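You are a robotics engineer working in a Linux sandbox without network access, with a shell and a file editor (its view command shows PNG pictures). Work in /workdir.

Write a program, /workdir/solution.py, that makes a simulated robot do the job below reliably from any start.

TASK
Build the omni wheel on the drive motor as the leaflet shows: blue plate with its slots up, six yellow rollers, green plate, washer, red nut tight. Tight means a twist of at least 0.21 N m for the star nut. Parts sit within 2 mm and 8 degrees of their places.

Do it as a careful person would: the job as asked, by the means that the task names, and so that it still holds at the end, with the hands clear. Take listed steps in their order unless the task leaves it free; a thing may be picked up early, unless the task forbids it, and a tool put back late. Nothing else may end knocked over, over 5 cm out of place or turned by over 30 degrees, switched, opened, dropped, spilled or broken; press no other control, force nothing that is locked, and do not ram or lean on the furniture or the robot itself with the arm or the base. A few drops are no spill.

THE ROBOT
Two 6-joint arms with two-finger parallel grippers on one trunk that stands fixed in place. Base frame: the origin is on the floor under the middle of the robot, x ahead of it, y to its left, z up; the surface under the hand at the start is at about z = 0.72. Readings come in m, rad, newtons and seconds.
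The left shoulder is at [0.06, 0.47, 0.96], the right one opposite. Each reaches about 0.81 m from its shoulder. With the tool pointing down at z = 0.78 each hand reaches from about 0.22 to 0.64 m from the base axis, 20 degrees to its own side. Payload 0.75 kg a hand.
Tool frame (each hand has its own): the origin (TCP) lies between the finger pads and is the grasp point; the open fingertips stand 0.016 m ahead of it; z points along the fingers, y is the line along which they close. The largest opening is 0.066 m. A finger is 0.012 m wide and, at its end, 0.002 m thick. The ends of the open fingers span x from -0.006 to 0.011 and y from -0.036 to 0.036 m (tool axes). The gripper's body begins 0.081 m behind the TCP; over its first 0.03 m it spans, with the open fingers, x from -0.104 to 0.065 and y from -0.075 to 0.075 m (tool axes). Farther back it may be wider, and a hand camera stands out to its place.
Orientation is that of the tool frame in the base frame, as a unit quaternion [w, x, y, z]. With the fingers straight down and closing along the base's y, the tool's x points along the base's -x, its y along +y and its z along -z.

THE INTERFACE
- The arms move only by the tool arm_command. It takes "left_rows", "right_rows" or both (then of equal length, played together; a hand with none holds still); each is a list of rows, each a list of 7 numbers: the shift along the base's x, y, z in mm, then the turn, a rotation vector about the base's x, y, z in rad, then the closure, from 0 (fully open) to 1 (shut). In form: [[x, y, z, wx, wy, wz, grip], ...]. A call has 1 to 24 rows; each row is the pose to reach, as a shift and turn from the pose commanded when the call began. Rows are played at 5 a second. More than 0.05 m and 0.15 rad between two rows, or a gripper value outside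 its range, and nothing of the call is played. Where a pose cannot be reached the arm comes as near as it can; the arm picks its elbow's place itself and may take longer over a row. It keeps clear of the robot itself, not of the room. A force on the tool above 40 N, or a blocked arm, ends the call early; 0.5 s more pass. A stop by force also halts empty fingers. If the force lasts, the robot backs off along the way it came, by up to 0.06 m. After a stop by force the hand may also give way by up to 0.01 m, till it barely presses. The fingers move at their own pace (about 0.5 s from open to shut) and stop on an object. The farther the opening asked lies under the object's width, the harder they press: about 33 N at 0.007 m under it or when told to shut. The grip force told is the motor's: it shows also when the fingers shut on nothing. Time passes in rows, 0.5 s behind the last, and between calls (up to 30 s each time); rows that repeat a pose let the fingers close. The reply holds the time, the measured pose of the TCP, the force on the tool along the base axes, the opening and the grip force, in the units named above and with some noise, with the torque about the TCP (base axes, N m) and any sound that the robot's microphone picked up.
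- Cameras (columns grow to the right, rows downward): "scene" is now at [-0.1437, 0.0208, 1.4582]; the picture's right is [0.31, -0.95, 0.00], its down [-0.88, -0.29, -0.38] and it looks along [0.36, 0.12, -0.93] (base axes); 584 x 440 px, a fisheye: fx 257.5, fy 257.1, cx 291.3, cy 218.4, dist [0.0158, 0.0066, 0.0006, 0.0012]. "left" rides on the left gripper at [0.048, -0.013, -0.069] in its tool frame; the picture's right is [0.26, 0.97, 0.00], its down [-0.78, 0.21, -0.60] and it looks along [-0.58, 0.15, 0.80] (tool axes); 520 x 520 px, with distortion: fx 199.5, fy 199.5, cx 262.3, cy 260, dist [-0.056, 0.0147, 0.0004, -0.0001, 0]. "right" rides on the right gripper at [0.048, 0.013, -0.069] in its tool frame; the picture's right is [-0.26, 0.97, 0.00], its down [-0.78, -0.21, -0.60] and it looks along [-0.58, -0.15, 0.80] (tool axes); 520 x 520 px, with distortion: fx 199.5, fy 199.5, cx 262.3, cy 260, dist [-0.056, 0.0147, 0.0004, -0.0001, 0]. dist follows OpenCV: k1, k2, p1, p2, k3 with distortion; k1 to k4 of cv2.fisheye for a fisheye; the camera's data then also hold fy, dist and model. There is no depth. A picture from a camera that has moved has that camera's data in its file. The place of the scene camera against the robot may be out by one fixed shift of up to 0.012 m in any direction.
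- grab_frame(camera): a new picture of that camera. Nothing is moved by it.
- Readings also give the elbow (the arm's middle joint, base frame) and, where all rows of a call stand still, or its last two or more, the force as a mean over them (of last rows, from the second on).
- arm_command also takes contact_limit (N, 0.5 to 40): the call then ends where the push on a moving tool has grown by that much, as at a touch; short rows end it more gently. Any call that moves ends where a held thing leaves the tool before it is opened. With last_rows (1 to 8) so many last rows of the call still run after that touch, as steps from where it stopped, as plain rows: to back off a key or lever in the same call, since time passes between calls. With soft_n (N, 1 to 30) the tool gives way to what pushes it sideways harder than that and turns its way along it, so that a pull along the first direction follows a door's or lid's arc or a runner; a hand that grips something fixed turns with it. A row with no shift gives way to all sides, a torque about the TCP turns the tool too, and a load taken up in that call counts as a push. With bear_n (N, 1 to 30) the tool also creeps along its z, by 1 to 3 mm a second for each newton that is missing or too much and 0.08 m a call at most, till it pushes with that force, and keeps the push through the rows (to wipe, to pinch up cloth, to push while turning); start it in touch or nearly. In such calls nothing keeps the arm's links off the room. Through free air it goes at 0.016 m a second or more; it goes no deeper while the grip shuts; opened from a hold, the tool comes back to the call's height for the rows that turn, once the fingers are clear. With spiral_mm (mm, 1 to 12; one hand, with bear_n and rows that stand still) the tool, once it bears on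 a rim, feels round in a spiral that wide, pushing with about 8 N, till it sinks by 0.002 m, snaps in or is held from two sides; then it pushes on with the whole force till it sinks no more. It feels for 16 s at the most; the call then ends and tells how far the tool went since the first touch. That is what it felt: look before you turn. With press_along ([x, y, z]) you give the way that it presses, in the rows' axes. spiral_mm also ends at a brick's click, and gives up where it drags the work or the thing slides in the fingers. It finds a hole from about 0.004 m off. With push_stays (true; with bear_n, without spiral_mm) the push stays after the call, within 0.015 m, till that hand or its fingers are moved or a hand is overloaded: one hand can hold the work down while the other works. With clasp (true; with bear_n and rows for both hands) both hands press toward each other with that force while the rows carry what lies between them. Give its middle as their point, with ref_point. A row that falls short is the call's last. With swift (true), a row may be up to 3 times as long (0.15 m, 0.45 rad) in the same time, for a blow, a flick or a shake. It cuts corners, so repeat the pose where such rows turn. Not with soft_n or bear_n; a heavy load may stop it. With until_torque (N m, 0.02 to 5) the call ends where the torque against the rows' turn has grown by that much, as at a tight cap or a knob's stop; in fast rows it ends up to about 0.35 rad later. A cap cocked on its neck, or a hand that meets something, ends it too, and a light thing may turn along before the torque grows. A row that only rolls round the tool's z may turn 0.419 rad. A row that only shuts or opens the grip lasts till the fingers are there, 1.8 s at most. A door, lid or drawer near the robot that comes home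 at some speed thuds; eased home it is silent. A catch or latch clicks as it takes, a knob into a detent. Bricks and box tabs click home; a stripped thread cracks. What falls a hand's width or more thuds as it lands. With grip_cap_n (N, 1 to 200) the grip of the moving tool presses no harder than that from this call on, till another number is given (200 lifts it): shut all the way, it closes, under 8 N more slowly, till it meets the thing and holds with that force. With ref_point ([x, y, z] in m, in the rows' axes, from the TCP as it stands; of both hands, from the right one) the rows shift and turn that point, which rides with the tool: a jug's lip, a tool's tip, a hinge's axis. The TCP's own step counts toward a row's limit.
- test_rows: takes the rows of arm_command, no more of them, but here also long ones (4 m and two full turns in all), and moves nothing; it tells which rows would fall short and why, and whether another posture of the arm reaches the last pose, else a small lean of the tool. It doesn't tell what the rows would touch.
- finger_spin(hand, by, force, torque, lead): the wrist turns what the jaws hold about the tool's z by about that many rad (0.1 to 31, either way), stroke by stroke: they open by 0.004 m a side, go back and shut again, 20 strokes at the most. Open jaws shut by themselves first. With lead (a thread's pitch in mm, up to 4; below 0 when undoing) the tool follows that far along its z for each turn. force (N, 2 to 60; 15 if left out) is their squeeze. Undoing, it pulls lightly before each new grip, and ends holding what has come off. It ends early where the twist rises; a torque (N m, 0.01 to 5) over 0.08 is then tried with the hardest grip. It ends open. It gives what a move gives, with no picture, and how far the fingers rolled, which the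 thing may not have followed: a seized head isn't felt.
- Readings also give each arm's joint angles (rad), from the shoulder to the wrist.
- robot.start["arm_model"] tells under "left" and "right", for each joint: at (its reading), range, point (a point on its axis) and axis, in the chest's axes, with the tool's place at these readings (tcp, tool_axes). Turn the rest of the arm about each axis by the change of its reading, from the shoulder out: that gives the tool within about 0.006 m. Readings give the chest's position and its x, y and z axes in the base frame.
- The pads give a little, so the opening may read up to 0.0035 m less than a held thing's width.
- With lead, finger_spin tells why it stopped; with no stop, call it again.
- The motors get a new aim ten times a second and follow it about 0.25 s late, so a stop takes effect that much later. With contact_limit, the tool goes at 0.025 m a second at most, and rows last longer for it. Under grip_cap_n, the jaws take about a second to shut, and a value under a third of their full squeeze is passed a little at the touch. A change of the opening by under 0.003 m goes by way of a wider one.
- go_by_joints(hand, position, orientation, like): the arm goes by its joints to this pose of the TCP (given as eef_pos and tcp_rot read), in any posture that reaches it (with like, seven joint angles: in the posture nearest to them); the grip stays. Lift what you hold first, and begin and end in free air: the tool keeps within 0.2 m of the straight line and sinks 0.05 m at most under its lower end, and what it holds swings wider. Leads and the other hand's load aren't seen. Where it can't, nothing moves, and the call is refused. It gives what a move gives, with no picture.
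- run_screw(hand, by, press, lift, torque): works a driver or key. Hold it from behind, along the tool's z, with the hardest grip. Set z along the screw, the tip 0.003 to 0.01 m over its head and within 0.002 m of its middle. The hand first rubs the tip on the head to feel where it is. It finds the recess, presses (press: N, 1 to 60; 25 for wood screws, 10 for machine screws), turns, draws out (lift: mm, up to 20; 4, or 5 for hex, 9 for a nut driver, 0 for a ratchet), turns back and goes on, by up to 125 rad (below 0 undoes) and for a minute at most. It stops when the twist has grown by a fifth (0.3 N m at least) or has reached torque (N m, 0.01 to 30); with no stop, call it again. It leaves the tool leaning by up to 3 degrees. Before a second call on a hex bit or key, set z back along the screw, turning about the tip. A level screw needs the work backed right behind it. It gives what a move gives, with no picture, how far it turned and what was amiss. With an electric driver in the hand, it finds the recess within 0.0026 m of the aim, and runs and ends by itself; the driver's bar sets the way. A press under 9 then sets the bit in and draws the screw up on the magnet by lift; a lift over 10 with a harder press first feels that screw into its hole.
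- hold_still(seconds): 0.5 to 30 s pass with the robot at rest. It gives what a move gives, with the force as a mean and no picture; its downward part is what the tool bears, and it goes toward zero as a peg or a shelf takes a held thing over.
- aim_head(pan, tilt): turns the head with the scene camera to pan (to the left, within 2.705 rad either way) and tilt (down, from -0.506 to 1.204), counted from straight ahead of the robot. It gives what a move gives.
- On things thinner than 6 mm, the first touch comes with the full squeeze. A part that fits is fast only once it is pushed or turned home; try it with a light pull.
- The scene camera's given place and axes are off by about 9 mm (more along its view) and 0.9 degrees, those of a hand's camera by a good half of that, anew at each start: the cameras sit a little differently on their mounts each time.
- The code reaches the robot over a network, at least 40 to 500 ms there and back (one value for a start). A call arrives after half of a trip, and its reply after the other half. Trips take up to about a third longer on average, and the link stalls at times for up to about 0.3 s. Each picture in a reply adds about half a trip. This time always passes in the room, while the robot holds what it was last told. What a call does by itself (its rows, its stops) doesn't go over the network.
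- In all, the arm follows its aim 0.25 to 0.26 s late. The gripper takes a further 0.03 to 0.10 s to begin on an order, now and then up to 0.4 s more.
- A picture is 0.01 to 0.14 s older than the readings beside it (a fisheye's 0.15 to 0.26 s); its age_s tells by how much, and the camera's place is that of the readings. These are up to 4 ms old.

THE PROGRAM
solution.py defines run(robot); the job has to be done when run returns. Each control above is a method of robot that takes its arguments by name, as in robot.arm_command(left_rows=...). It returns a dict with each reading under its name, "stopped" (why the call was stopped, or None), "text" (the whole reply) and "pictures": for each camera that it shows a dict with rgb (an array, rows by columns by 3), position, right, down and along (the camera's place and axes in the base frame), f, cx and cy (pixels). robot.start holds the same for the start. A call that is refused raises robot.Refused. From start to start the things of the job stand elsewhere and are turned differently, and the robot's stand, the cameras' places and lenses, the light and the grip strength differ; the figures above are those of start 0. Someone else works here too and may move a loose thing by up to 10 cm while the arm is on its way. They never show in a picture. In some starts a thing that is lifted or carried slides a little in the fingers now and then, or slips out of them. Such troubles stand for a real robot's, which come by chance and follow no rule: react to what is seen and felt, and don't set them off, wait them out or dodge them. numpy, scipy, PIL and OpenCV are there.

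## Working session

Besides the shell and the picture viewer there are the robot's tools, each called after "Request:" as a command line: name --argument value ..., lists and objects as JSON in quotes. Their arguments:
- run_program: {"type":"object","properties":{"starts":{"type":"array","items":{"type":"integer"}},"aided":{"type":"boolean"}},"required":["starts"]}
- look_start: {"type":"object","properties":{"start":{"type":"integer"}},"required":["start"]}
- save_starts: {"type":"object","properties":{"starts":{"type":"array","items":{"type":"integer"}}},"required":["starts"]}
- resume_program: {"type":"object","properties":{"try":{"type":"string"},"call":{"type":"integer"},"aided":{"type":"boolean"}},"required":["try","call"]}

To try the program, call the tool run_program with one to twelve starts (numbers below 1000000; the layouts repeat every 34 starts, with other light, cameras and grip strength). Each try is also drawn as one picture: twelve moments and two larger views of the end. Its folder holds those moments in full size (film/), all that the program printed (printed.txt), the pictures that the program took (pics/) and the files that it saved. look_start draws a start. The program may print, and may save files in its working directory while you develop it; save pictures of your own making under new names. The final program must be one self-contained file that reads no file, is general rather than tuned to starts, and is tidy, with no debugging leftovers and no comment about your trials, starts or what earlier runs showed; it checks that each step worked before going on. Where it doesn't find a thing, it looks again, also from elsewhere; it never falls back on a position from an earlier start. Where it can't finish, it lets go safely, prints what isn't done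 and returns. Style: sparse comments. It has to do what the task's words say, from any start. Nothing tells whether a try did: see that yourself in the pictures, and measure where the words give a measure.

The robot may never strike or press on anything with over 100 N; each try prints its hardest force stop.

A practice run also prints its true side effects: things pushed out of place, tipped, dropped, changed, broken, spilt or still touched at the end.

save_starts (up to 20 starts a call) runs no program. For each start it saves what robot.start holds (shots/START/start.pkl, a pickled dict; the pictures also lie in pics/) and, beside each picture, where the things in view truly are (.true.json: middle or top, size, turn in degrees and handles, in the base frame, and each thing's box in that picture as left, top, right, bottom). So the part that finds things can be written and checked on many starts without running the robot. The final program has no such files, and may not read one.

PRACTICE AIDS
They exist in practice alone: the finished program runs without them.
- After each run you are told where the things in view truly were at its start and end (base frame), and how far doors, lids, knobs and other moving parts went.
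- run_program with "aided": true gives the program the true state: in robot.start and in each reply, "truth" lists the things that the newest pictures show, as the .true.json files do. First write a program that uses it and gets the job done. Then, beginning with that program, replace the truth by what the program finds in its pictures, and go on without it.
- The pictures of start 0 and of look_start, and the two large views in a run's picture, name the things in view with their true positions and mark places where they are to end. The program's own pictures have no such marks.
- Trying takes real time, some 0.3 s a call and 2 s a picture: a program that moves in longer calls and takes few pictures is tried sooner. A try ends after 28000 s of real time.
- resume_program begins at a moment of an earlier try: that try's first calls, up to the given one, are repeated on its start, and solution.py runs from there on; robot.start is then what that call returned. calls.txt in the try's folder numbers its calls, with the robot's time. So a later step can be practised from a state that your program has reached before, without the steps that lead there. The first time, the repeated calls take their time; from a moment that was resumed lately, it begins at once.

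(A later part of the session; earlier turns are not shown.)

```bash
cd /workdir && cat src/f_parts.py src/g_room.py src/h_gauge.py
```

```text
# ---------------------------------------------------------------- the parts (sizes in mm)

# The middle of the fingers' end edges in the tool's frame, and half their length.
TIP, TIP_HALF = np.array([3.6, 0, 16.16]) * MM, 4.85 * MM
LEANS = np.array([-15, 0, 8, 16, 23, 29, 35, 40, 45]) * DEG


def finger_section(h):
    """Corners of a finger h mm above its end; y counts outward from where it grips."""
    return [[x, y, 16.16 - h] for x in (-1.24 - 0.363 * h, 8.43 + 0.198 * h) for y in (0.1 * h, 1.62 + 0.451 * h)]


def finger_pieces():
    base = [[x, y, z] for x, z in ((-20, -72), (20, -72), (-26, -55), (27.5, -55), (27.5, -48), (19.5, -38), (-21, -38))
            for y in (0.1 * (16 - z), 28)]
    return [np.array(finger_section(0) + finger_section(66)) * MM, np.array(base) * MM]


def fingers(opening):
    one = [piece + [0, opening / 2, 0] for piece in finger_pieces()]
    return Shape(one + [piece * [1, -1, 1] for piece in one], 1.2 * MM, lambda x, y, z: z > np.where(x > 0, -8, -33))


class Grip:
    """A way to hold a part; T is the tool's pose in the part's frame.

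    The fingers reach down from the height top to low, and their ends lie by ahead beyond the part's middle.
    A grip that isn't final only serves to bring the part nearer."""

    def __init__(self, yaw, lean, ahead, top, low, width, opening, final=True):
        R = facing(yaw, lean)
        tip = rz(yaw) @ [ahead * MM, 0, low * MM + TIP_HALF * abs(np.sin(lean))]
        self.T = pose(tip - R @ TIP, R)
        self.depth, self.width, self.opening, self.final = (top - low) * MM, width * MM, opening * MM, final


class Kind:
    """A kind of part. Its origin lies `rest` above what it stands on; it looks the same every `period`."""

    def __init__(self, name, colour, pieces, rest, radius, height, period, grips=(), spacing=0.8, keep=None):
        self.name, self.colour, self.period, self.grips = name, colour, period, grips
        self.shape = Shape(pieces, spacing * MM, keep, colour is None)
        self.rest, self.radius, self.height = rest * MM, radius * MM, height * MM
        self.twins = [pose(R=rz(a)) for a in np.arange(0, 6.28, period or 15 * DEG)]
        self.turns = np.outer(np.arange(-6, 6) * period / 12 if period else [0], UP)
        tilts = [rot(flat(a) * tilt * DEG) for tilt, n in ((14, 6), (30, 9), (48, 12)) for a in np.arange(n) * 6.28 / n]
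        self.tumbles = np.array([rotvec(R @ rot(turn)) for R in [np.eye(3)] + tilts for turn in self.turns[::2]])


def motor_pieces():
    shaft = np.vstack([prism(hexagon(5.95), 80.15, 104), prism(hexagon(5), 104.9, 104.9)])
    bolts = [prism(ring(3.87, 12) + at, 6.45, 10.9) for at in square(41.4)]
    return [prism(square(50), 0, 6.3), prism(square(1) * [25.7, 25.2], 6.45, 28.5),
            lathe([(17.1, 28.5), (17.1, 42)]), lathe([(18.4, 42), (18.4, 67.9)]), lathe([(13.9, 75.1), (13.9, 80)]),
            shaft, lathe([(3.8, 104.9), (3.8, 123.8), (2.8, 124.8)], 16)] + bolts


def nut_pieces():
    a = np.linspace(-0.5, 0.5, 11) * SIXTH
    side, top = (np.vstack([(r + 1.5 * np.cos(6 * a))[:, None] * np.c_[np.cos(a), np.sin(a)], [0, 0]])
                 for r in (14.8, 13.8))
    return sixfold([np.vstack([prism(side, 14.8, 24), prism(top, 25, 25)])]) + [lathe([(9.8, 0), (9.8, 15.8)], 24)]


def washer_pieces():
    inner, outer = ring(4.6, 24), ring(12.5, 24)
    return [prism([inner[k - 1], inner[k], outer[k - 1], outer[k]], 0, 5) for k in range(24)]


MOTOR = Kind("motor", None, motor_pieces(), 0, 70, 125, None, spacing=1.2)
BLUE = Kind("blue plate", "blue", sixfold([hex_sector(6.6, 22.56, -8.85, 0), post(22.56, 11.9, 42.5, -8.85, 0)]),
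            8.85, 42.5, 9, SIXTH, [Grip(90 * DEG, a, 5.5 * np.tan(a), 0, -7.3, 45.1, 56) for a in LEANS])
GREEN = Kind("green plate", "green", [prism(hexagon(22.69, SIXTH / 2), 0, 3.5), lathe([(12.2, 0), (12.2, 16)], 24)]
             + sixfold([post(22.69, 11.8, 42.5, 0, 3.5)]), 0, 42.5, 16, SIXTH,
             [Grip(yaw * DEG, a, 4 * np.tan(a), 16, 6, 24.4, 36) for a in LEANS for yaw in (0, 20, 40)])
ROLLER = Kind("roller", "yellow", [lathe([(10.5 - 2.3 * s * s, 11.18 * s) for s in np.linspace(-1, 1, 9)])
                                   @ ry(np.pi / 2).T], 10.5, 15.5, 21, np.pi,
              [Grip(90 * DEG, 0, 0, 10.5, 2.2, 22.4, 27.5)]
              + [Grip(0, a, 5 * np.tan(a), 10.5, -4, 21, 31, False) for a in LEANS[1::2]])
ROLLER.twins = [T @ pose(R=rx(a)) for T in ROLLER.twins for a in np.arange(0, 6.28, 7.5 * DEG)]
WASHER = Kind("washer", None, washer_pieces(), 0, 12.5, 5, None,
              [Grip(0, a, np.clip(8 * a, -1.8, 1.8), 5, 0.7, 25, 35) for a in LEANS], keep=lambda x, y, z: z > 4.9)
NUT = Kind("nut", "red", nut_pieces(), 0, 16.3, 25, SIXTH, [Grip(0, a, 5 * np.tan(a), 25, 15, 27.5, 41) for a in LEANS])

COLLAR_TOP, HEX_TOP, NUT_START = 80 * MM, 105 * MM, 119 * MM
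POCKET, AXLE_DEPTH = 34 * MM, 2.5 * MM


# ---------------------------------------------------------------- keeping clear

def lattice(xs, ys, zs, pad):
    return np.array([[x, y, z, pad] for x in xs for y in ys for z in zs]) * MM


def finger_points():
    rows = [lattice([25], [8, 26], [-51], 4)]
    for h in (0, 2, 4, 7, 10, 14, 18, 23, 29, 36, 44, 54, 66, 78):
        (x0, y0, z), *_, (x1, y1, _) = finger_section(min(h, 60))
        rows.append(lattice(np.linspace(x0, x1, 5), np.linspace(y0, y1, 2 + h // 20), [16.16 - h], 0.05 * h))
    return np.vstack(rows)


# Rows of x, y, z and a radius, in the tool's frame.
FINGER = finger_points()
GRIPPER = np.vstack([lattice([-13, 13], np.linspace(-67, 67, 11), [-86, -103], 12),
                     lattice([-35, -55], [-13, 13], [-108, -125], 14),
                     lattice([-73, -93], [-13, 13], [-91, -115], 14),
                     lattice([35, 54], [-13, 13], [-74, -85], 14),
                     lattice([0], [0], [-135, -155, -178, -200], 42)])

LEAFLET_FACE = pose((-0.096, 0, 0), ry(0.505))
# The leaflet's stand counts from the table under its middle; wall, window sill and table count from the motor.
STAND = Shape([apply(LEAFLET_FACE, box((-3, -214, -20), (200, 214, 306)))], 1.0)
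WALL = Shape([box((193, -1500, -500), (600, 1500, 1500)), box((135, -275, 270), (300, 1500, 325))], 1.0)
TABLE_X, TABLE_Y = (-0.205, 0.195), (-0.38, 0.54)
SLAB = Shape([box((-2000, -2000, -300), (2000, 2000, 0))], 1.0)
CRUISE = 30 * MM


def hand_points(opening, kind=None, T=None):
    """The hand as points, with a part of some kind held at pose T."""
    one = FINGER + [0, opening / 2, 0, 0]
    load = apply(T, kind.shape.points[::len(kind.shape.points) // 70]) if kind else np.zeros((0, 3))
    return np.vstack([GRIPPER, one, one * [1, -1, 1, 1], np.c_[load, np.zeros(len(load))]])


def arm_points(chain, q, hand):
    T, _, joints = chain.frames(q)
    fore = np.c_[np.linspace(joints[2], joints[3], 8), np.full(8, 0.04)]
    return np.vstack([np.c_[apply(T, hand[:, :3]), hand[:, 3]], fore])


def clearance(points, obstacles):
    """How far the points stay from the obstacles, pairs of shape and pose; 30 mm is as good as more."""
    rows = points.reshape(-1, 4)
    room = np.full(len(rows), 0.03)
    for shape, T in obstacles:
        near = np.linalg.norm(rows[:, :3] - T[:3, 3], axis=1) - rows[:, 3] < shape.size + 0.03
        if near.any():
            room[near] = np.minimum(room[near], shape.depth(apply(inv(T), rows[near, :3])) - rows[near, 3])
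    return room.reshape(points.shape[:-1]).min(-1)


def route(chain, q0, q1, hand, obstacles, room=0.018):
    """Joint angles to pass on a clear way from q0 to q1, or None."""
    obstacles = obstacles + [(SLAB, pose(UP * (TABLE + CRUISE)))]
    ends = [(points, clearance(points, obstacles)) for points in (arm_points(chain, q, hand) for q in (q0, q1))]

    def clear(a, b):
        n = 2 + int(np.abs(b - a) @ [60, 60, 40, 20, 20, 10])
        points = np.array([arm_points(chain, q, hand) for q in np.linspace(a, b, n)])
        # Close to either end the way may be as narrow as it is there.
        need = room
        for end, slack in ends:
            away = np.linalg.norm(points[:, :, :3] - end[:, :3], axis=-1).max(1)
            need = np.minimum(need, min(slack, room) - 0.002 + 0.08 * away)
        return (clearance(points, obstacles) >= need).all()

    def exits(q):
        """Ways out of a pose, each a step longer than the one before."""
        T, found = chain.fk(q), [(0.0, [q])]
        inward, rises = unit((chain.shoulder - T[:3, 3]) * [1, 1, 0]), (0.0, 0.025, 0.07, 0.14)
        offsets = [up * UP for up in rises[1:]] + [back * way + up * UP for way in (inward, flat(np.pi), flat(-1.9))
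                                                   for back in (0.05, 0.11, 0.2) for up in rises]
        for d in sorted(offsets, key=np.linalg.norm):
            s = chain.ik(shifted(T, d))
            if chain.ease(s) > 0 and clearance(arm_points(chain, s, hand), obstacles) > 0:
                way = next((way for _, way in found[:1] + found[:0:-1][:4] if clear(way[-1], s)), None)
                found += [(np.linalg.norm(d) + 0.05 * len(way), way + [s])] if way else []
        return found

    if clear(q0, q1):
        return [q1]
    firsts, lasts = exits(q0), exits(q1)
    for _, a, b in sorted(((c0 + c1, a, b) for c0, a in firsts for c1, b in lasts), key=lambda w: w[0]):
        if clear(a[-1], b[-1]):
            return a[1:] + b[::-1]
    return None


def easiest(arm, poses, hand, obstacles, rise=0.0, most_lean=47 * DEG):
    """The strain and the index of the least awkward of some poses of the tool, each reached from above."""
    ranked = []
    for i, T in enumerate(poses):
        lean = np.arccos(np.clip(-T[2, 2], -1, 1))
        ease = arm.chain.ease(arm.true.ik(T)) if lean < most_lean else 0
        if ease > 0.08:
            ranked.append((2 * lean ** 2, ease, i))
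    best = (np.inf, None)
    body = np.r_[:len(GRIPPER), len(hand):len(hand) + 8]
    for strain, ease, i in sorted(ranked, key=lambda r: r[0] + 0.35 / r[1]):
        if strain + 0.35 / ease + 0.4 >= best[0]:
            break
        qs = [arm.true.ik(shifted(poses[i], s * rise * UP)) for s in ((0, 0.15, 0.45, 1) if rise else (0,))]
        ease = min(map(arm.chain.ease, qs))
        if ease < 0.08:
            continue
        points = np.array([arm_points(arm.true, q, hand) for q in qs])
        # Boards and things not yet seen are lower than this.
        wide = min(clearance(points[:, body], obstacles).min(), 3 * ((points[0, body] @ [0, 0, 1, -1]).min() - TABLE - 0.017))
        fine = clearance(np.delete(points, body, 1), obstacles).min() if wide > 1 * MM else 0
        if fine > 0.3 * MM and points[0, :, 2].min() > TABLE - 0.5 * MM:
            best = min(best, (strain + 0.35 / ease + 0.012 / (wide + 0.002) + 0.002 / (fine + 0.001), i))
    return best


# ---------------------------------------------------------------- where things truly are

class Thing:
    """A part at pose T: in the base frame, or in the tool's frame of the arm that holds it."""

    def __init__(self, kind, T):
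        self.kind, self.T, self.holder = kind, T, None

    def place(self):
        return self.holder.tool() @ self.T if self.holder else self.T


class Gauge:
    """A Kalman filter over the poses of things and the errors of the arms.

    An arm's errors are its joints' offsets, its camera's mount and its stand."""

    ERRORS = np.array([12, 8, 8, 45, 30, 45] + [5, 5, 5, 7, 7, 7] + [4, 4, 2, 5, 5, 1]) * 1e-3
    WANDER = np.array([1, 1.5, 1.5, 2, 2, 2]) * 1e-3

    def __init__(self, arms):
        self.arms, self.things = list(arms), []
        self.P = np.diag(np.tile(self.ERRORS, len(self.arms)) ** 2)
        self.lens = {arm.name: arm.mount for arm in self.arms}
        self.seen_at = {arm.name: arm.q for arm in self.arms}

    def slot(self, thing):
        first = 18 * len(self.arms) + 6 * self.things.index(thing)
        return slice(first, first + 6)

    def forget(self, thing):
        if thing in self.things:
            keep = np.delete(np.arange(len(self.P)), self.slot(thing))
            self.P = self.P[np.ix_(keep, keep)]
            self.things.remove(thing)

    def expect(self, thing, spread, along=np.zeros(3)):
        """Starts a thing afresh, with these standard deviations in mm and mrad, and one more along a line."""
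        self.forget(thing)
        self.things.append(thing)
        self.P = np.pad(self.P, (0, 6))
        self.P[-6:-3, -6:-3] = np.outer(along, along)
        self.loosen(thing, spread)

    def loosen(self, thing, spread):
        self.P[self.slot(thing), self.slot(thing)] += np.diag((np.array(spread) * 1e-3) ** 2)

    def tie(self, thing, other, spread):
        """Starts a thing afresh that sits on another."""
        self.expect(thing, spread)
        J = np.eye(len(self.P))
        J[self.slot(thing), self.slot(other)] = lever(other.T[:3, 3], thing.T[:3, 3])
        self.P = J @ self.P @ J.T

    def camera(self, arm):
        return arm.tool() @ self.lens[arm.name]

    def take(self, arm, picture):
        view = View(picture)
        first = 18 * self.arms.index(arm)
        travel = np.abs(arm.q - self.seen_at[arm.name]).max()
        self.P[first:first + 6, first:first + 6] += np.diag(self.WANDER ** 2 * min(travel, 1.0) + 1e-4 ** 2)
        self.seen_at[arm.name] = arm.q
        view.arm, view.T = arm, self.camera(arm)
        view.fingers = fingers(arm.opening)
        return view

    def predict(self, arm, thing):
        """A thing's pose in the camera's frame, and its Jacobian; no thing means the fingers."""
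        tool, axes, points = arm.true.frames(arm.q)
        camera = tool @ self.lens[arm.name]
        place = thing.place() if thing else tool
        at, first = place[:3, 3], 18 * self.arms.index(arm)
        from_tool = np.kron(np.eye(2), tool[:3, :3])
        J = np.zeros((6, len(self.P)))
        J[:, first + 6:first + 12] = -lever(camera[:3, 3], at) @ from_tool
        if thing and thing.holder:
            J[:, self.slot(thing)] = from_tool
        elif thing:
            J[:, self.slot(thing)] = np.eye(6)
            J[:, first:first + 6] = -np.c_[np.cross(axes, at - points), axes].T
            J[:, first + 12:first + 18] = -lever(points[0], at)
        return inv(camera) @ place, np.kron(np.eye(2), camera[:3, :3].T) @ J

    def update(self, J, info, pull):
        gain = self.P @ J.T @ np.linalg.inv(np.eye(len(J)) + info @ J @ self.P @ J.T)
        step = gain @ pull
        self.P -= gain @ info @ J @ self.P
        self.P = (self.P + self.P.T) / 2
        for arm, d in zip(self.arms, step[:18 * len(self.arms)].reshape(-1, 18)):
            arm.true.offset = arm.true.offset + d[:6]
            self.lens[arm.name] = nudged(self.lens[arm.name], d[6:12])
            arm.true.shoulder = arm.true.shoulder + d[12:15]
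            arm.true.stand = rot(d[15:]) @ arm.true.stand
        for thing in self.things:
            thing.T = nudged(thing.T, step[self.slot(thing)])

    def settle(self, thing, z, spread):
        """Takes in that a thing's origin is at the height z."""
        J = np.eye(len(self.P))[self.slot(thing)][2:3]
        self.update(J, np.array([[spread ** -2]]), np.array([(z - thing.T[2, 3]) / spread ** 2]))

    def in_the_way(self, view, thing):
        """Shapes that may hide a thing, with their poses in the camera's frame."""
        back = inv(self.camera(view.arm))
        near = [t for t in self.things if t is not thing and (
            t.holder is view.arm or np.linalg.norm(t.place()[:2, 3] - thing.place()[:2, 3]) < 0.12)]
        return [(view.fingers, inv(self.lens[view.arm.name]))] + [(t.kind.shape, back @ t.place()) for t in near]

    def in_sight(self, view, thing):
        """The share of a thing's outline that nothing known hides."""
        T, shape = self.predict(view.arm, thing)[0], thing.kind.shape
        if T[2, 3] < 0.02 or np.linalg.norm(T[:3, 3]) > 0.3 or not view.inside(view.project(T[:3, 3]), 40):
            return 0.0
        return len(outline(view, shape, T, self.in_the_way(view, thing))[0]) / max(len(outline(view, shape, T)[0]), 1)

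    def match(self, view, thing, turns=np.zeros((1, 3))):
        """Fits a thing, or the fingers, around where it is expected, without taking the result in.

        turns are the rotations by which the thing may differ from that."""
        T, J = self.predict(view.arm, thing)
        far = np.linalg.norm(T[:3, 3])
        shape, colour = (thing.kind.shape, thing.kind.colour) if thing else (view.fingers, None)
        others = self.in_the_way(view, thing) if thing else ()
        # What no picture tells better: the edges' bias, above all along the line of sight.
        bias = max(0.004, 0.35 * far / view.f[0] / shape.size)
        floor = np.diag([(0.0006 * far) ** 2] * 3 + [(0.7 * bias) ** 2] * 3)
        floor[:3, :3] += bias ** 2 * np.outer(T[:3, 3], T[:3, 3])
        spread = J @ self.P @ J.T + floor
        across = np.eye(3) - np.outer(T[:3, 3], T[:3, 3]) / far ** 2
        blur = np.sqrt(np.linalg.eigvalsh(across @ spread[:3, :3] @ across)[-1]) * view.f[0] / far
        starts, spans = [(T, T)], (3, 2, 2)
        if thing is None and blur > 1:
            starts, spans = [(shift_dark_shape(view, shape, T), T)], (5, 4, 3, 2, 2)
        elif blur > 1 or len(turns) > 1:
            turned = [nudged(T, np.r_[0, 0, 0, turn @ view.T[:3, :3]]) for turn in turns]
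            tries = [(*slide_outline(view, shape, t, colour, others, min(3 * blur + 1, 45)), t) for t in turned]
            starts = [t[1:] for t in sorted(tries, key=lambda t: -t[0])[:3 + len(turns) // 30]]
            spans = (5, 4, 3, 2, 2)
        firm = np.linalg.inv(spread)
        fit, centre = max(((fit_shape(view, shape, start, colour, others, (centre, firm), spans), centre)
                           for start, centre in starts), key=lambda f: f[0].share * min(f[0].count, 10))
        d = gap(centre, fit.T)
        soften = np.linalg.inv(np.eye(6) + fit.info @ floor)
        fit.J, fit.turn, fit.odd = J, inv(T) @ centre, d @ firm @ d
        fit.info, fit.pull = soften @ fit.info, soften @ (fit.info + firm) @ d
        L("fit", view, thing, fit, d, blur)
        if fit.count < 7 or fit.odd > 40:
            fit.share = 0.0
        return fit

    def accept(self, view, thing, fit):
        if thing:
            thing.T = thing.T @ fit.turn
        self.update(fit.J, fit.info, fit.pull)
        view.T = self.camera(view.arm)

    def measure(self, view, thing, share=0.55, turns=np.zeros((1, 3))):
        """Looks for a thing where it is expected; says whether it was found there."""
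        fit = self.match(view, thing, turns)
        if fit.share >= share:
            self.accept(view, thing, fit)
        return fit.share >= share

    def track(self, view, thing):
        """The same for a thing that may have shifted."""
        self.loosen(thing, [0.3, 0.3, 0.3, 10, 10, 10])
        fit, steady = self.match(view, thing), self.P.copy()
        if fit.share < 0.8:
            self.loosen(thing, [4, 4, 4, 120, 120, 120])
            pivots = np.outer(np.arange(-3, 4) * 0.2, view.arm.tool()[:3, 1])
            moved = self.match(view, thing, pivots if thing.holder else thing.kind.turns)
            if moved.share > max(fit.share + 0.17, 0.62):
                self.accept(view, thing, moved)
                return True
            self.P = steady
        if fit.share > 0.45:
            self.accept(view, thing, fit)
        return fit.share > 0.45
```

```bash
cd /workdir && cat src/i_scene.py dev/xl.py dev/log.sh dev/sub.py dev/par.sh
```

```text
# ---------------------------------------------------------------- finding things

LEAFLET = Shape([box((0, -210, 0), (1, 210, 300))], 4 * MM, creases=True)
# Coloured drawings on the leaflet: mm to the right of its middle, and up from its lower edge.
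DRAWINGS = {"blue": [(-49, 216), (-18, 254)],
            "yellow": [(87, 254), (-194, 26), (-111, 26), (177, 60), (117, 60)],
            "green": [(152, 218), (186, 251), (-153, 22), (48, 95)],
            "red": [(-16, 123), (-51, 91), (48, 113), (147, 60)]}
BESIDE_LEAFLET = np.array([-0.087, -0.288, 0])


def find_leaflet(view):
    """The pose on the table under the leaflet's middle, and a score for it from 0 to 1."""
    spots = [(cv2.GaussianBlur(cv2.dilate(view.colour(name), np.ones((3, 3))), (0, 0), 1.5),
              apply(LEAFLET_FACE, np.array([(0, -u, v) for u, v in at]) * MM)) for name, at in DRAWINGS.items()]
    feet = np.stack(np.meshgrid(np.arange(0.3, 0.85, 0.008), np.arange(-0.5, 0.9, 0.008), [TABLE]), -1).reshape(-1, 1, 3)
    best = (0.0, None)
    for yaw in np.arange(-12, 13, 3) * DEG:
        score = sum(np.sqrt(view.sample(image, view.pixels(feet + at @ rz(yaw).T))).mean(1) for image, at in spots) / 4
        best = max(best, (score.max(), pose(feet[score.argmax(), 0], rz(yaw))), key=lambda b: b[0])
    score, leaflet = best
    if leaflet is None:
        return None, 0.0
    T = inv(view.T) @ leaflet @ LEAFLET_FACE
    back = np.kron(np.eye(2), view.T[:3, :3].T)
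    firm = back @ np.diag(np.array([0.03, 0.02, 0.02, 0.012, 0.012, 0.05]) ** -2) @ back.T
    leaflet = view.T @ fit_shape(view, LEAFLET, T, None, (), (T, firm), (5, 4, 3, 2, 2)).T @ inv(LEAFLET_FACE)
    return pose(leaflet[:3, 3], rz(heading(leaflet[:3, 0]))), score


def place_leaflet(views, T):
    """Shifts and turns the leaflet on the table till its edges lie on those in the hands' pictures."""
    corners = np.array([(0, -210, 300), (0, -210, 0), (0, 210, 0), (0, 210, 300)]) * MM
    rim = np.vstack([np.linspace(a, b, 32)[1:-1] for a, b in zip(corners, corners[1:])])
    outward = np.repeat([[0, -1, 0], [0, 0, -1], [0, 1, 0]], 30, 0)
    for step, count in ((3 * MM, 9), (1 * MM, 3)):
        X = apply(LEAFLET_FACE, rim + outward * np.array([-1.8, -0.6, 0.6, 1.8])[:, None, None] * max(step, 2 * MM))
        shifts = np.mgrid[-count:count + 1, -count:count + 1, 0:1].reshape(3, -1).T * step
        tries = []
        for a in np.arange(-count, count + 1) * step / 0.24:
            turned, score = T @ pose(R=rz(a)), 0
            for view in views:
                P = apply(inv(view.T), apply(turned, X) + shifts[:, None, None])
                uv = view.project(P)
                c = np.log(view.sample(view.rgb, uv) + 20)
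                seen = (view.inside(uv) & (P[..., 2] > 0.03) & (c.mean(-1) > np.log(60))).all(1)
                inner, outer = c[:, :2], c[:, 2:]
                rise = np.linalg.norm((inner - outer).mean(1), axis=-1) - np.linalg.norm(np.ptp(inner, axis=1), axis=-1)
                score = score + (np.clip(rise, 0, 0.2) * seen).sum(1)
            tries.append((score.max(), shifted(turned, shifts[score.argmax()])))
        T = max(tries, key=lambda t: t[0])[1]
    return T


def find_motor(view, leaflet):
    """The motor's place in the head's picture."""
    near = apply(leaflet, BESIDE_LEAFLET)
    _, T = max((slide_outline(view, MOTOR.shape, inv(view.T) @ pose(near, rz(a * DEG)), None, (), 16)
                for a in range(-8, 9, 4)), key=lambda t: t[0])
    return view.on_level(view.pixels(apply(view.T @ T, 0.03 * UP)), TABLE + 0.03) - 0.03 * UP


def on_table(room, X, margin=0.0):
    x, y = np.moveaxis(apply(inv(room), X)[..., :2], -1, 0)
    return (x > TABLE_X[0] + margin) & (x < TABLE_X[1] - margin) & (y > TABLE_Y[0] + margin) & (y < TABLE_Y[1] - margin)


def bare_table(view, room):
    """Points on the table, and how far each lies from anything else that the picture shows."""
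    step = 4 * MM
    x, y = np.meshgrid(np.arange(*TABLE_X, step), np.arange(*TABLE_Y, step))
    X = apply(room, np.dstack([x, y, 0 * x]))
    c = np.log(view.sample(view.rgb, view.pixels(X)) + 15)
    c -= np.median(c, (0, 1))
    light = c.mean(-1)
    bare = (np.ptp(c, axis=-1) < 0.17) & (np.abs(light) < 0.6) & (np.hypot(*np.gradient(light)) < 0.06)
    return X.reshape(-1, 3), step * ndimage.distance_transform_edt(np.pad(bare, 1))[1:-1, 1:-1].ravel()


def sightings(view, kind, room, hidden, strength=0.45):
    """Middles of the patches of a part's colour that lie on the table, the most like it first.

    hidden holds shapes and their poses in the base frame, where patches don't count."""
    level = TABLE + kind.height / 2 + 0.004
    image = view.colour(kind.colour)
    v, u = np.nonzero(image > strength)
    rays = view.rays(np.c_[u, v])
    X = view.on_level(np.c_[u, v], level)
    ok = on_table(room, X, -0.03)
    for shape, T in hidden:
        far = shape.reach_from_camera(inv(view.T) @ T, rays[ok])
        ok[ok] = far > np.linalg.norm(X[ok] - view.T[:3, 3], axis=1) + 0.004
    mask = np.zeros(image.shape, np.uint8)
    mask[v[ok], u[ok]] = 1
    labels = ndimage.label(cv2.dilate(mask, np.ones((3, 3))))[0][v[ok], u[ok]]
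    X, found = X[ok], []
    # Each pixel's share of the area as seen from the front.
    area = ((X - view.T[:3, 3]) ** 2).sum(1) / view.f.prod() * (1 if view.fisheye else rays[ok, 2] ** 3)
    whole = min(1.7 * kind.radius ** 2, 2600 * MM ** 2)
    for label in np.unique(labels):
        points, size = X[labels == label], area[labels == label].sum() / whole
        if size < 0.15:
            continue
        count = int(np.clip(round(size + 0.1), 1, 6)) if kind is ROLLER else 1
        along = np.linalg.svd(points - points.mean(0), full_matrices=False)[2][0]
        for part in np.array_split(points[np.argsort(points @ along)], count):
            found.append((abs(np.log(size / count)), part.mean(0)))
    return [p for _, p in sorted(found, key=lambda f: f[0])]


def washer_sightings(view, room):
    """Places on the table where the picture shows a ring of the washer's size, the clearest first."""
    step, found = 0.8 * MM, []
    g = np.arange(-0.16, 0.16, step)
    x, y = np.meshgrid(g[200 - 22:200 + 23], g[200 - 22:200 + 23])
    r = np.hypot(x, y)
    rings = [np.exp(-0.5 * ((r - radius) / (0.6 * MM)) ** 2) for radius in (WASHER.radius, 4.6 * MM)]
    rings = [(w / w.sum() * np.exp(-2j * np.arctan2(y, x))).astype(np.complex64) for w in rings]
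    for level in TABLE + np.array([5, 15, 24]) * MM:
        X = view.on_level(view.size * [0.5, 0.38], level) + np.dstack([*np.meshgrid(g, g), np.zeros((len(g),) * 2)])
        uv = view.pixels(X)
        image = cv2.GaussianBlur(np.log(view.sample(view.rgb, uv) + 30), (0, 0), 0.9)
        dy, dx = np.gradient(image, axis=(0, 1))
        # Edge directions doubled, so that dark on light counts as light on dark does.
        edges = ((dx + 1j * dy) ** 2).sum(-1)
        edges = (edges / (np.abs(edges) + 0.04 ** 2)).astype(np.complex64)
        outer, inner = (cv2.filter2D(edges.real, -1, w.real) - cv2.filter2D(edges.imag, -1, w.imag) for w in rings)
        plastic = cv2.filter2D(view.sample(sum(map(view.colour, HUES)), uv), -1, (r < 0.011) / (r < 0.011).sum())
        score = np.minimum(outer, inner) * view.inside(uv, 10) * on_table(room, X) * (plastic < 0.3)
        peaks = np.argwhere((score == ndimage.maximum_filter(score, 25)) & (score > 0.2))
        found += [(score[i, j] + outer[i, j], X[i, j] - WASHER.height / 2 * UP) for i, j in peaks]
    return [p for _, p in sorted(found, key=lambda f: -f[0])[:4]]


import pickle,time,io,base64,zlib,traceback,os
np.set_printoptions(precision=4,suppress=True,linewidth=200)
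_LOG=[]; _FITS=[]; _CALLS=[]; _REC=[None]
_NAMES={'blue plate':'slotted plate','roller':'wheel roller','green plate':'cover plate','washer':'thick washer','nut':'star nut'}
_MID={'blue plate':-4.0,'roller':0,'green plate':8,'washer':2.5,'nut':12.5}
def mmdeg(g): return np.round(g*[1e3,1e3,1e3,1/DEG,1/DEG,1/DEG],1).tolist()
def _show(x):
    if isinstance(x,Thing):
        T=x.place(); p=apply(T,[0,0,_MID.get(x.kind.name,0)*MM]); s=f"{x.kind.name}@{np.round(p*1e3,1).tolist()} yaw {heading(T[:3,0])/DEG:.1f} tilt {(np.arcsin(abs(T[2,0])) if x.kind is ROLLER else np.arccos(min(T[2,2],1)))/DEG:.1f}"
        tr=[t for t in (_REC[0].truth or []) if t['name']==_NAMES.get(x.kind.name)]
        if tr:
            t=min(tr,key=lambda t:np.linalg.norm(t['centre']-p)); s+=f" | err {np.round((p-t['centre'])*1e3,1).tolist()} yaw {wrap(heading(T[:3,0])-t['yaw']*DEG,x.kind.period or 1e-9)/DEG:.1f} tilt {t['tilt']}"
        return s
    return str(x)
class _P(pickle.Pickler):
    def persistent_id(s,o):
        if o is _REC[0]: return 'robot'
        return s.names.get(id(o))
class _U(pickle.Unpickler):
    def persistent_load(s,n): return _REC[0] if n=='robot' else _named()[n]
def _named():
    d={k:v for k,v in globals().items() if isinstance(v,(Kind,Shape)) or (isinstance(v,type) and v.__module__==Job.__module__)}
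    for k,v in list(d.items()):
        if isinstance(v,Kind): d.update({f'{k}.{i}':g for i,g in enumerate(v.grips)})
    return d
def _flush():
    open('log.txt','w').write('\n'.join(_LOG)+'\n'); pickle.dump((_FITS,_CALLS),open('log.pkl','wb'))
def L(*a):
    r=_REC[0]
    if a[0]=='fit':
        _,view,thing,fit,d,blur=a; name=thing.kind.name if thing else 'fingers'
        _FITS.append(dict(n=r.pic,cam=view.arm.name,name=name,T=fit.T,share=fit.share,count=fit.count,odd=fit.odd,blur=blur,d=d,opening=view.arm.opening,lens=r.job.gauge.lens[view.arm.name],camera=r.job.gauge.camera(view.arm),
            others=[(t.kind.name,t.place()) for t in r.job.gauge.things if t is not thing]))
        _LOG.append(f"{r.n:4d}      fit#{len(_FITS)-1} {name} pic {r.pic} share {fit.share:.2f} n {fit.count:.0f} odd {fit.odd:.0f} blur {blur:.1f} d {mmdeg(d)}")
    elif a[0]=='slide':
        _,arm,before,pred,step,extra,err=a; f=lambda v,k=1:np.round(v*1e3,k).tolist()
        _LOG.append(f"{r.n:4d} {r.clock:5.0f}   slide {f(step)} extra {f(extra)} err {f(err)} | q-pred {f(arm.q-before-pred)} pred {[int(x) for x in f(pred,0)]}")
    elif a[0]=='follow':
        _,arm,q=a; _LOG.append(f"{r.n:4d} {r.clock:5.0f}   follow {arm.name[0]} err {mmdeg(gap(arm.true.fk(q),arm.tool()))} half {np.round(arm.play[6:]*1e3,1).tolist()} bend {arm.q[2]-arm.chain.crook:.2f}")
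    elif a[0]=='checkpoint':
        b=io.BytesIO(); p=_P(b); p.names={id(v):k for k,v in _named().items()}
        for arm in a[1].arms: arm.reply={k:v for k,v in arm.reply.items() if k not in('pictures','truth')}
        v=a[1].head_view; v.maps={}; v.rgb=v.rgb.astype(np.uint8); p.dump(a[1:]); v.rgb=v.rgb.astype(np.float32); open(f'ck{r.n}.pkl','wb').write(b.getvalue()); _LOG.append(f'{r.n:4d} {r.clock:5.0f} checkpoint'); _flush()
    else: _LOG.append(f'{r.n:4d} {r.clock:5.0f} '+' '.join(map(_show,a))); r.troubles+=a[0]=='trouble' and 'anew' not in str(a[1])
class Recorder:
    def __init__(s,robot,n=0): s._r=robot; s.start=robot.start; s.Refused=robot.Refused; s.n=n; s.pic=0; s.clock=robot.start.get('clock',0); s.truth=None; s.troubles=0
    def __getattr__(s,name):
        f=getattr(s._r,name)
        def call(**k):
            if s.clock>_CAP[0] or s.troubles>_CAP[1]: raise _Stop('cap')
            s.n+=1; r=f(**k); s.clock=r.get('clock',s.clock)
            if name=='grab_frame':
                s.pic=s.n
                if r.get('truth'): s.truth=r['truth']['things'] if isinstance(r['truth'],dict) else r['truth']
            _CALLS.append((s.n,name,k,{a:b for a,b in r.items() if a!='pictures'}))
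            if r.get('stopped'): L('STOPPED',r['stopped'])
            if 'sound' in r and r['sound']: L('SOUND',r['sound'])
            return r
        return call
def run(robot):
    t0=time.time(); r=_REC[0]=Recorder(robot,_RESUME[0] if _RESUME else 0)
    try:
        if _RESUME:
            state=_U(io.BytesIO(zlib.decompress(base64.b64decode(_RESUME[1])))).load(); r.job=state[0]; r.job.head_view.rgb=r.job.head_view.rgb.astype(np.float32); resume(*state)
        else:
            r.job=Job(r); main(r.job)
    except BaseException:
        L(traceback.format_exc()); print(traceback.format_exc().splitlines()[-1][-100:])
    _flush(); print('real',round(time.time()-t0),'sim',round(r.clock),'calls',r.n,'troubles',r.troubles)
def main(job): job.build()
def resume(job):
    for kind in (BLUE,ROLLER,GREEN,WASHER,NUT): job.mount(kind)
class _Stop(BaseException): pass
_CAP=[1900,14]
# dev/log.sh run [grep -v pattern]
grep -v '^ *File\|^  *[a-z~^]' /workdir/runs/$1/log.txt | grep -v "${2:-XXXXX}" | cut -c1-200
def sub(f,a,b):
    f=f if '/' in f else __import__('glob').glob(f'/workdir/src/{f}_*.py')[0]
    s=open(f).read(); assert s.count(a)==1,(f,s.count(a),a); open(f,'w').write(s.replace(a,b))
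def cut(f,a,b,new):
    """replace from a up to (not including) b; b=None: to the end"""
    f=f if '/' in f else __import__('glob').glob(f'/workdir/src/{f}_*.py')[0]
    s=open(f).read(); i=s.index(a); j=s.index(b,i) if b else len(s); open(f,'w').write(s[:i]+new+s[j:])
# dev/par.sh script : run over all layouts on 2 cores
cd /workdir; (python3 $1 $(seq 0 2 33) > tmp/p0.txt 2>&1 &  python3 $1 $(seq 1 2 33) > tmp/p1.txt 2>&1; wait); sort -n tmp/p0.txt tmp/p1.txt | cut -c1-400
```

```bash
cd /workdir && sed -n 1,280p src/k_job.py
```

```text
# ---------------------------------------------------------------- the job

HOVER = 38 * MM
RELAY = 25.0
WHEEL_ROOM = Shape([lathe([(56, 66), (56, 112), (22, 145)], 12)], 1.0)


class Trouble(Exception):
    """A step didn't work out."""


class Hopeless(Exception):
    """The job can't be finished."""


class Seat:
    """A place for a part: the pose T on a base thing, or in the base frame.

    Heights count in mm from there. The part touches nothing above the first of the stages, at the others
    the robot feels whether it still follows, and it may stop short by slack. The fingers stay above floor."""

    def __init__(self, kind, base, T, stages, slack=1.6, floor=-100, twins=None):
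        self.kind, self.base, self.T, self.twins = kind, base, T, twins or kind.twins
        self.stages, self.slack, self.floor = np.array(stages) * MM, slack * MM, floor * MM
        self.hover = self.stages[0] + 29 * MM
        self.part = None

    def place(self):
        return self.base.T @ self.T if self.base else self.T

    def tool(self, grip, up=0.0):
        """The tool's pose, grip being that in the part's frame."""
        place = self.place()
        T = place @ grip
        lowest = apply(T, TIP)[2] - TIP_HALF * abs(T[2, 0]) - 0.015 * abs(T[2, 1])
        return shifted(T, max(up, place[2, 3] + self.floor + 0.6 * MM - lowest) * UP)

    def holds(self, thing):
        d = min((gap(self.place() @ twin, thing.T) for twin in self.twins), key=lambda d: np.linalg.norm(d[3:]))
        L("sits", mmdeg(d), thing)
        return np.linalg.norm(d[:2]) < 1.9 * MM and d[2] < self.slack + 0.3 * MM and np.linalg.norm(d[3:5]) < 0.11


class Bench:
    """The table with all that is known to be on it, and the ways of getting about and looking."""

    def __init__(self, robot):
        self.robot = robot
        self.arms = [Arm(robot, name) for name in HANDS]
        self.gauge = Gauge(self.arms)
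        self.leaflet = self.motor = self.active = self.clear = self.head_view = None
        self.head_shift = np.zeros(3)
        self.margin = 0.025
        self.loose, self.leads = [], {}

    def room(self):
        return pose(np.r_[self.motor.T[:2, 3], TABLE], rz(heading(self.motor.T[:3, 0])))

    def obstacles(self, *without):
        things = [(t.kind.shape, t.T) for t in self.gauge.things if not t.holder and t not in without]
        return [(WALL, self.room()), (STAND, self.leaflet)] + things

    def hand(self, arm, margin=0.0):
        load = (arm.held.kind, arm.held.T) if arm.held else ()
        return hand_points(arm.opening, *load) + [0, 0, 0, margin + self.margin]

    @staticmethod
    def home(arm):
        return arm.chain.ik(pose((0.27, arm.chain.shoulder[1], 1.0), facing(0)))

    def travel(self, arm, q):
        if self.active is not arm:
            self.park()
        self.active = arm
        way = route(arm.true, arm.q, q, self.hand(arm), self.obstacles())
        if way is None:
            raise Trouble("there is no clear way")
        self.clear = None
        arm.follow([s for a, b in zip([arm.q] + way, way) for s in arm.divide(a, b, 0.04)], settle=2)
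        self.clear = arm.tool()[2, 3]

    def park(self):
        if self.active:
            self.travel(self.active, self.home(self.active))
        self.active = None

    def nearest(self, p):
        return min(self.arms, key=lambda arm: max(np.linalg.norm((p - arm.true.shoulder)[:2]), 0.55)
                   - 0.02 * (arm is self.active))

    def picture(self, arm):
        return self.gauge.take(arm, self.robot.grab_frame(camera=arm.name)["pictures"][arm.name])

    def look_at(self, arm, p, distance=0.11, swing=0.0):
        """A picture of the point p, taken about that far from the fingers."""
        toward = heading(p - arm.true.shoulder)
        for yaws, farther in (([swing], 0), ([swing / 2], 0), ([0, -0.5, 0.5], 0), ([0, -0.5, 0.5], 0.04), ([0], 0.1)):
            turns = [facing(toward + yaw, lean) for yaw in yaws for lean in np.arange(0, 1.01, 0.125)]
            poses = [pose(p - R[:, 2] * (distance + farther), R) for R in turns]
            _, i = easiest(arm, poses, self.hand(arm, 0.01), self.obstacles(), most_lean=1.05)
            if i is not None:
                self.travel(arm, arm.angles(poses[i]))
                return self.picture(arm)
        raise Trouble("a place is out of sight")

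    def head_picture(self):
        self.park()
        self.head_view = View(self.robot.grab_frame(camera="scene")["pictures"]["scene"])
        self.head_view.T = shifted(self.head_view.T, self.head_shift)
        return self.head_view

    def survey(self):
        """Finds the leaflet and the motor beside it, roughly."""
        for pan, tilt in ((0, 0.9), (0.25, 0.8), (-0.25, 1.0)):
            self.robot.aim_head(pan=pan, tilt=tilt)
            leaflet, score = find_leaflet(self.head_picture())
            if score > 0.3:
                break
        else:
            raise Hopeless("the leaflet and the motor are not in sight")
        self.correct_head((TABLE - leaflet[2, 3]) * UP)
        self.motor = Thing(MOTOR, pose(find_motor(self.head_view, shifted(leaflet, self.head_shift))))
        self.gauge.expect(self.motor, [16, 16, 2, 2, 2, 40])
        self.leaflet = self.room() @ pose(-BESIDE_LEAFLET)

    def correct_head(self, shift):
        self.head_shift = self.head_shift + shift
        self.head_view.T = shifted(self.head_view.T, shift)

    def note_leads(self, strength=0.45):
        """Notes where parts seem to lie in the head's last picture."""
        hidden = [(STAND, self.leaflet), (WHEEL_ROOM, self.room())]
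        for kind in (BLUE, ROLLER, GREEN, NUT):
            self.leads[kind] = sightings(self.head_view, kind, self.room(), hidden, strength)
        L("leads", {kind.name: len(p) for kind, p in self.leads.items()})

    def tune(self, arm):
        """Learns an arm's errors from several looks at the motor; gives the pictures."""
        views = []
        for distance, swing in ((0.15, 0.0), (0.11, 0.8), (0.11, -0.8), (0.2, 0.4), (0.2, -0.4), (0.13, 0.0)):
            guess = self.motor.T
            view = self.look_at(arm, guess[:3, 3] + 0.06 * UP, distance, swing)
            self.gauge.loosen(self.motor, [0, 0, 0, 0, 0, 10])
            if self.gauge.measure(view, self.motor, 0.66, np.outer([0] if views else np.arange(-12, 13, 3) * DEG, UP)):
                views.append((view, inv(self.motor.T) @ view.T))
                shift = (self.motor.T - guess)[:3, 3] * [1, 1, 0]
                self.correct_head(shift)
                self.leaflet = shifted(self.leaflet, shift)
            if len(views) == 3:
                for view, T in views:
                    view.T = self.motor.T @ T
                return [view for view, _ in views]
        raise Hopeless("the motor can't be made out")

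    def begin(self):
        for arm in self.arms:
            self.gauge.measure(self.gauge.take(arm, self.robot.start["pictures"][arm.name]), None)
            arm.jump(arm.chain.fk(arm.q + [0, -0.15, 0.12, 0, 0.03, 0]))
            arm.follow(arm.divide(arm.q, self.home(arm), 0.045))
        self.survey()
        views = [view for arm in self.arms for view in self.tune(arm)]
        self.leaflet = place_leaflet(views, self.room() @ pose(-BESIDE_LEAFLET))
        self.margin = 0.0
        self.note_leads()
        L("motor", self.motor, "leaflet", self.leaflet[:2, 3], heading(self.leaflet[:3, 0]) / DEG)

    def drop(self, thing):
        self.gauge.forget(thing)
        self.loose = [t for t in self.loose if t is not thing]

    def lose(self, thing):
        p = thing.place()[:3, 3]
        self.drop(thing)
        self.leads.setdefault(thing.kind, []).insert(0, np.r_[p[:2], TABLE + 0.01])

    def lying(self, kind):
        return [t for t in self.loose if t.kind is kind]

    def overlaps(self, thing):
        return any(np.linalg.norm((t.T - thing.T)[:3, 3]) < min(t.kind.radius, thing.kind.radius)
                   for t in self.gauge.things if t is not thing and not t.holder)

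    def spot(self, view, wanted, tumbled=False):
        """Takes in the loose parts that a hand's picture shows well; the wanted kind may lie tilted."""
        for thing in self.loose:
            if self.gauge.in_sight(view, thing) > 0.7 and not self.gauge.track(view, thing):
                self.drop(thing)
        for kind in (BLUE, GREEN, NUT, ROLLER, WASHER):
            if kind is not WASHER:
                points = sightings(view, kind, self.room(), [(view.fingers, view.arm.tool())] + self.obstacles()[1:])
            elif wanted in (BLUE, WASHER):
                points = washer_sightings(view, self.room())
            else:
                continue
            for p in points:
                if kind is ROLLER or not self.lying(kind):
                    self.identify(view, kind, p, tumbled and kind is wanted)

    def identify(self, view, kind, p, tumbled):
        sight = p - view.T[:3, 3]
        thing = Thing(kind, pose(p + (kind.rest - kind.height / 2) * UP))
        if np.linalg.norm(sight) > 0.33 or self.overlaps(thing):
            return
        lean = 150 if tumbled else 120 if kind is ROLLER else 30
        self.gauge.expect(thing, [3, 3, 3, lean, lean, 200], (0.025 if tumbled else 0.011) * sight / sight[2])
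        share = 0.65 if kind.colour else 0.8
        if self.gauge.measure(view, thing, share, kind.tumbles if tumbled else kind.turns) and not self.overlaps(thing):
            self.loose.append(thing)
            L("spotted", thing)
        else:
            self.gauge.forget(thing)

    def inspect(self, p, kind, distance=0.12, swing=0.0, tumbled=False):
        arm = self.nearest(p)
        arm.jaws(arm.WIDE)
        try:
            self.spot(self.look_at(arm, p, distance, swing), kind, tumbled)
        except Trouble:
            pass

    def follow_leads(self, kind, wanted, swings=(0.0,)):
        leads = self.leads.setdefault(kind, [])
        while leads and len(self.lying(kind)) < wanted:
            p = leads.pop(0)
            for swing in swings:
                if all(np.linalg.norm((t.T[:3, 3] - p)[:2]) > 0.02 for t in self.lying(kind)):
                    self.inspect(p, kind, 0.12, swing, swing != 0)

    def search(self, kind, wanted):
        """Looks for loose parts of a kind, ever more widely as long as none is known."""
        self.follow_leads(kind, wanted)
        for strength in (0.45, 0.15):
            if not self.lying(kind) and kind.colour:
                self.head_picture()
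                self.note_leads(strength)
                self.follow_leads(kind, wanted, (0.0, 0.7, -0.7))
        around = [(0.09, -0.05), (-0.08, -0.06), (-0.08, 0.06), (0.09, 0.05)]
        sweep = around + [(x, y) for y in (-0.17, -0.3) for x in (-0.1, 0.09)] + [(-0.11, y) for y in (0.17, 0.31, 0.45)]
        for tumbled in (False, True):
            for p in sweep:
                if self.lying(kind):
                    return
                self.inspect(apply(self.room(), (*p, 0)), kind, 0.16, 0.5 * tumbled, tumbled)
        if not self.lying(kind):
            raise Hopeless(f"no {kind.name} is to be seen")


class Job(Bench):
    def __init__(self, robot):
        super().__init__(robot)
        self.seats, self.setbacks, self.blocked = [], [], []
        self.plan = None
        self.fails = 0

    # ------------------------------------------------------------ planning

    def taking(self, arm, thing, grip):
        """The strain of a grip on a thing, and the best pose of the tool for it in the thing's frame."""
        ways = [twin @ grip.T for twin in thing.kind.twins]
        strain, i = easiest(arm, [thing.T @ T for T in ways], hand_points(grip.opening), self.obstacles(thing), HOVER)
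        return strain, None if i is None else ways[i]

    def placing(self, arm, seat, grip, held):
        """The same for setting down a part on which the tool has the pose held; gives the part's turn."""
        poses = [seat.tool(twin @ held) for twin in seat.twins]
        strain, i = easiest(arm, poses, hand_points(grip.width + 5 * MM), self.obstacles(seat.base), seat.hover)
        return strain, None if i is None else seat.twins[i]

    def dislike(self, arm, grip, p):
        """Extra strain for what has gone wrong at that place before."""
        return sum(1.5 + 3 * (g is grip) for a, g, at in self.setbacks if a is arm and np.linalg.norm(at - p) < 0.015)

    def choose(self, things, seats):
        """The arm, thing, grip and seat to go on with."""
        kind = things[0].kind
        best = np.full((len(things), len(seats)), 1e3)
        ways = {}
        for arm in self.arms:
            for grip in kind.grips:
                take = [self.taking(arm, t, grip)[0] + self.dislike(arm, grip, t.T[:3, 3]) for t in things]
```

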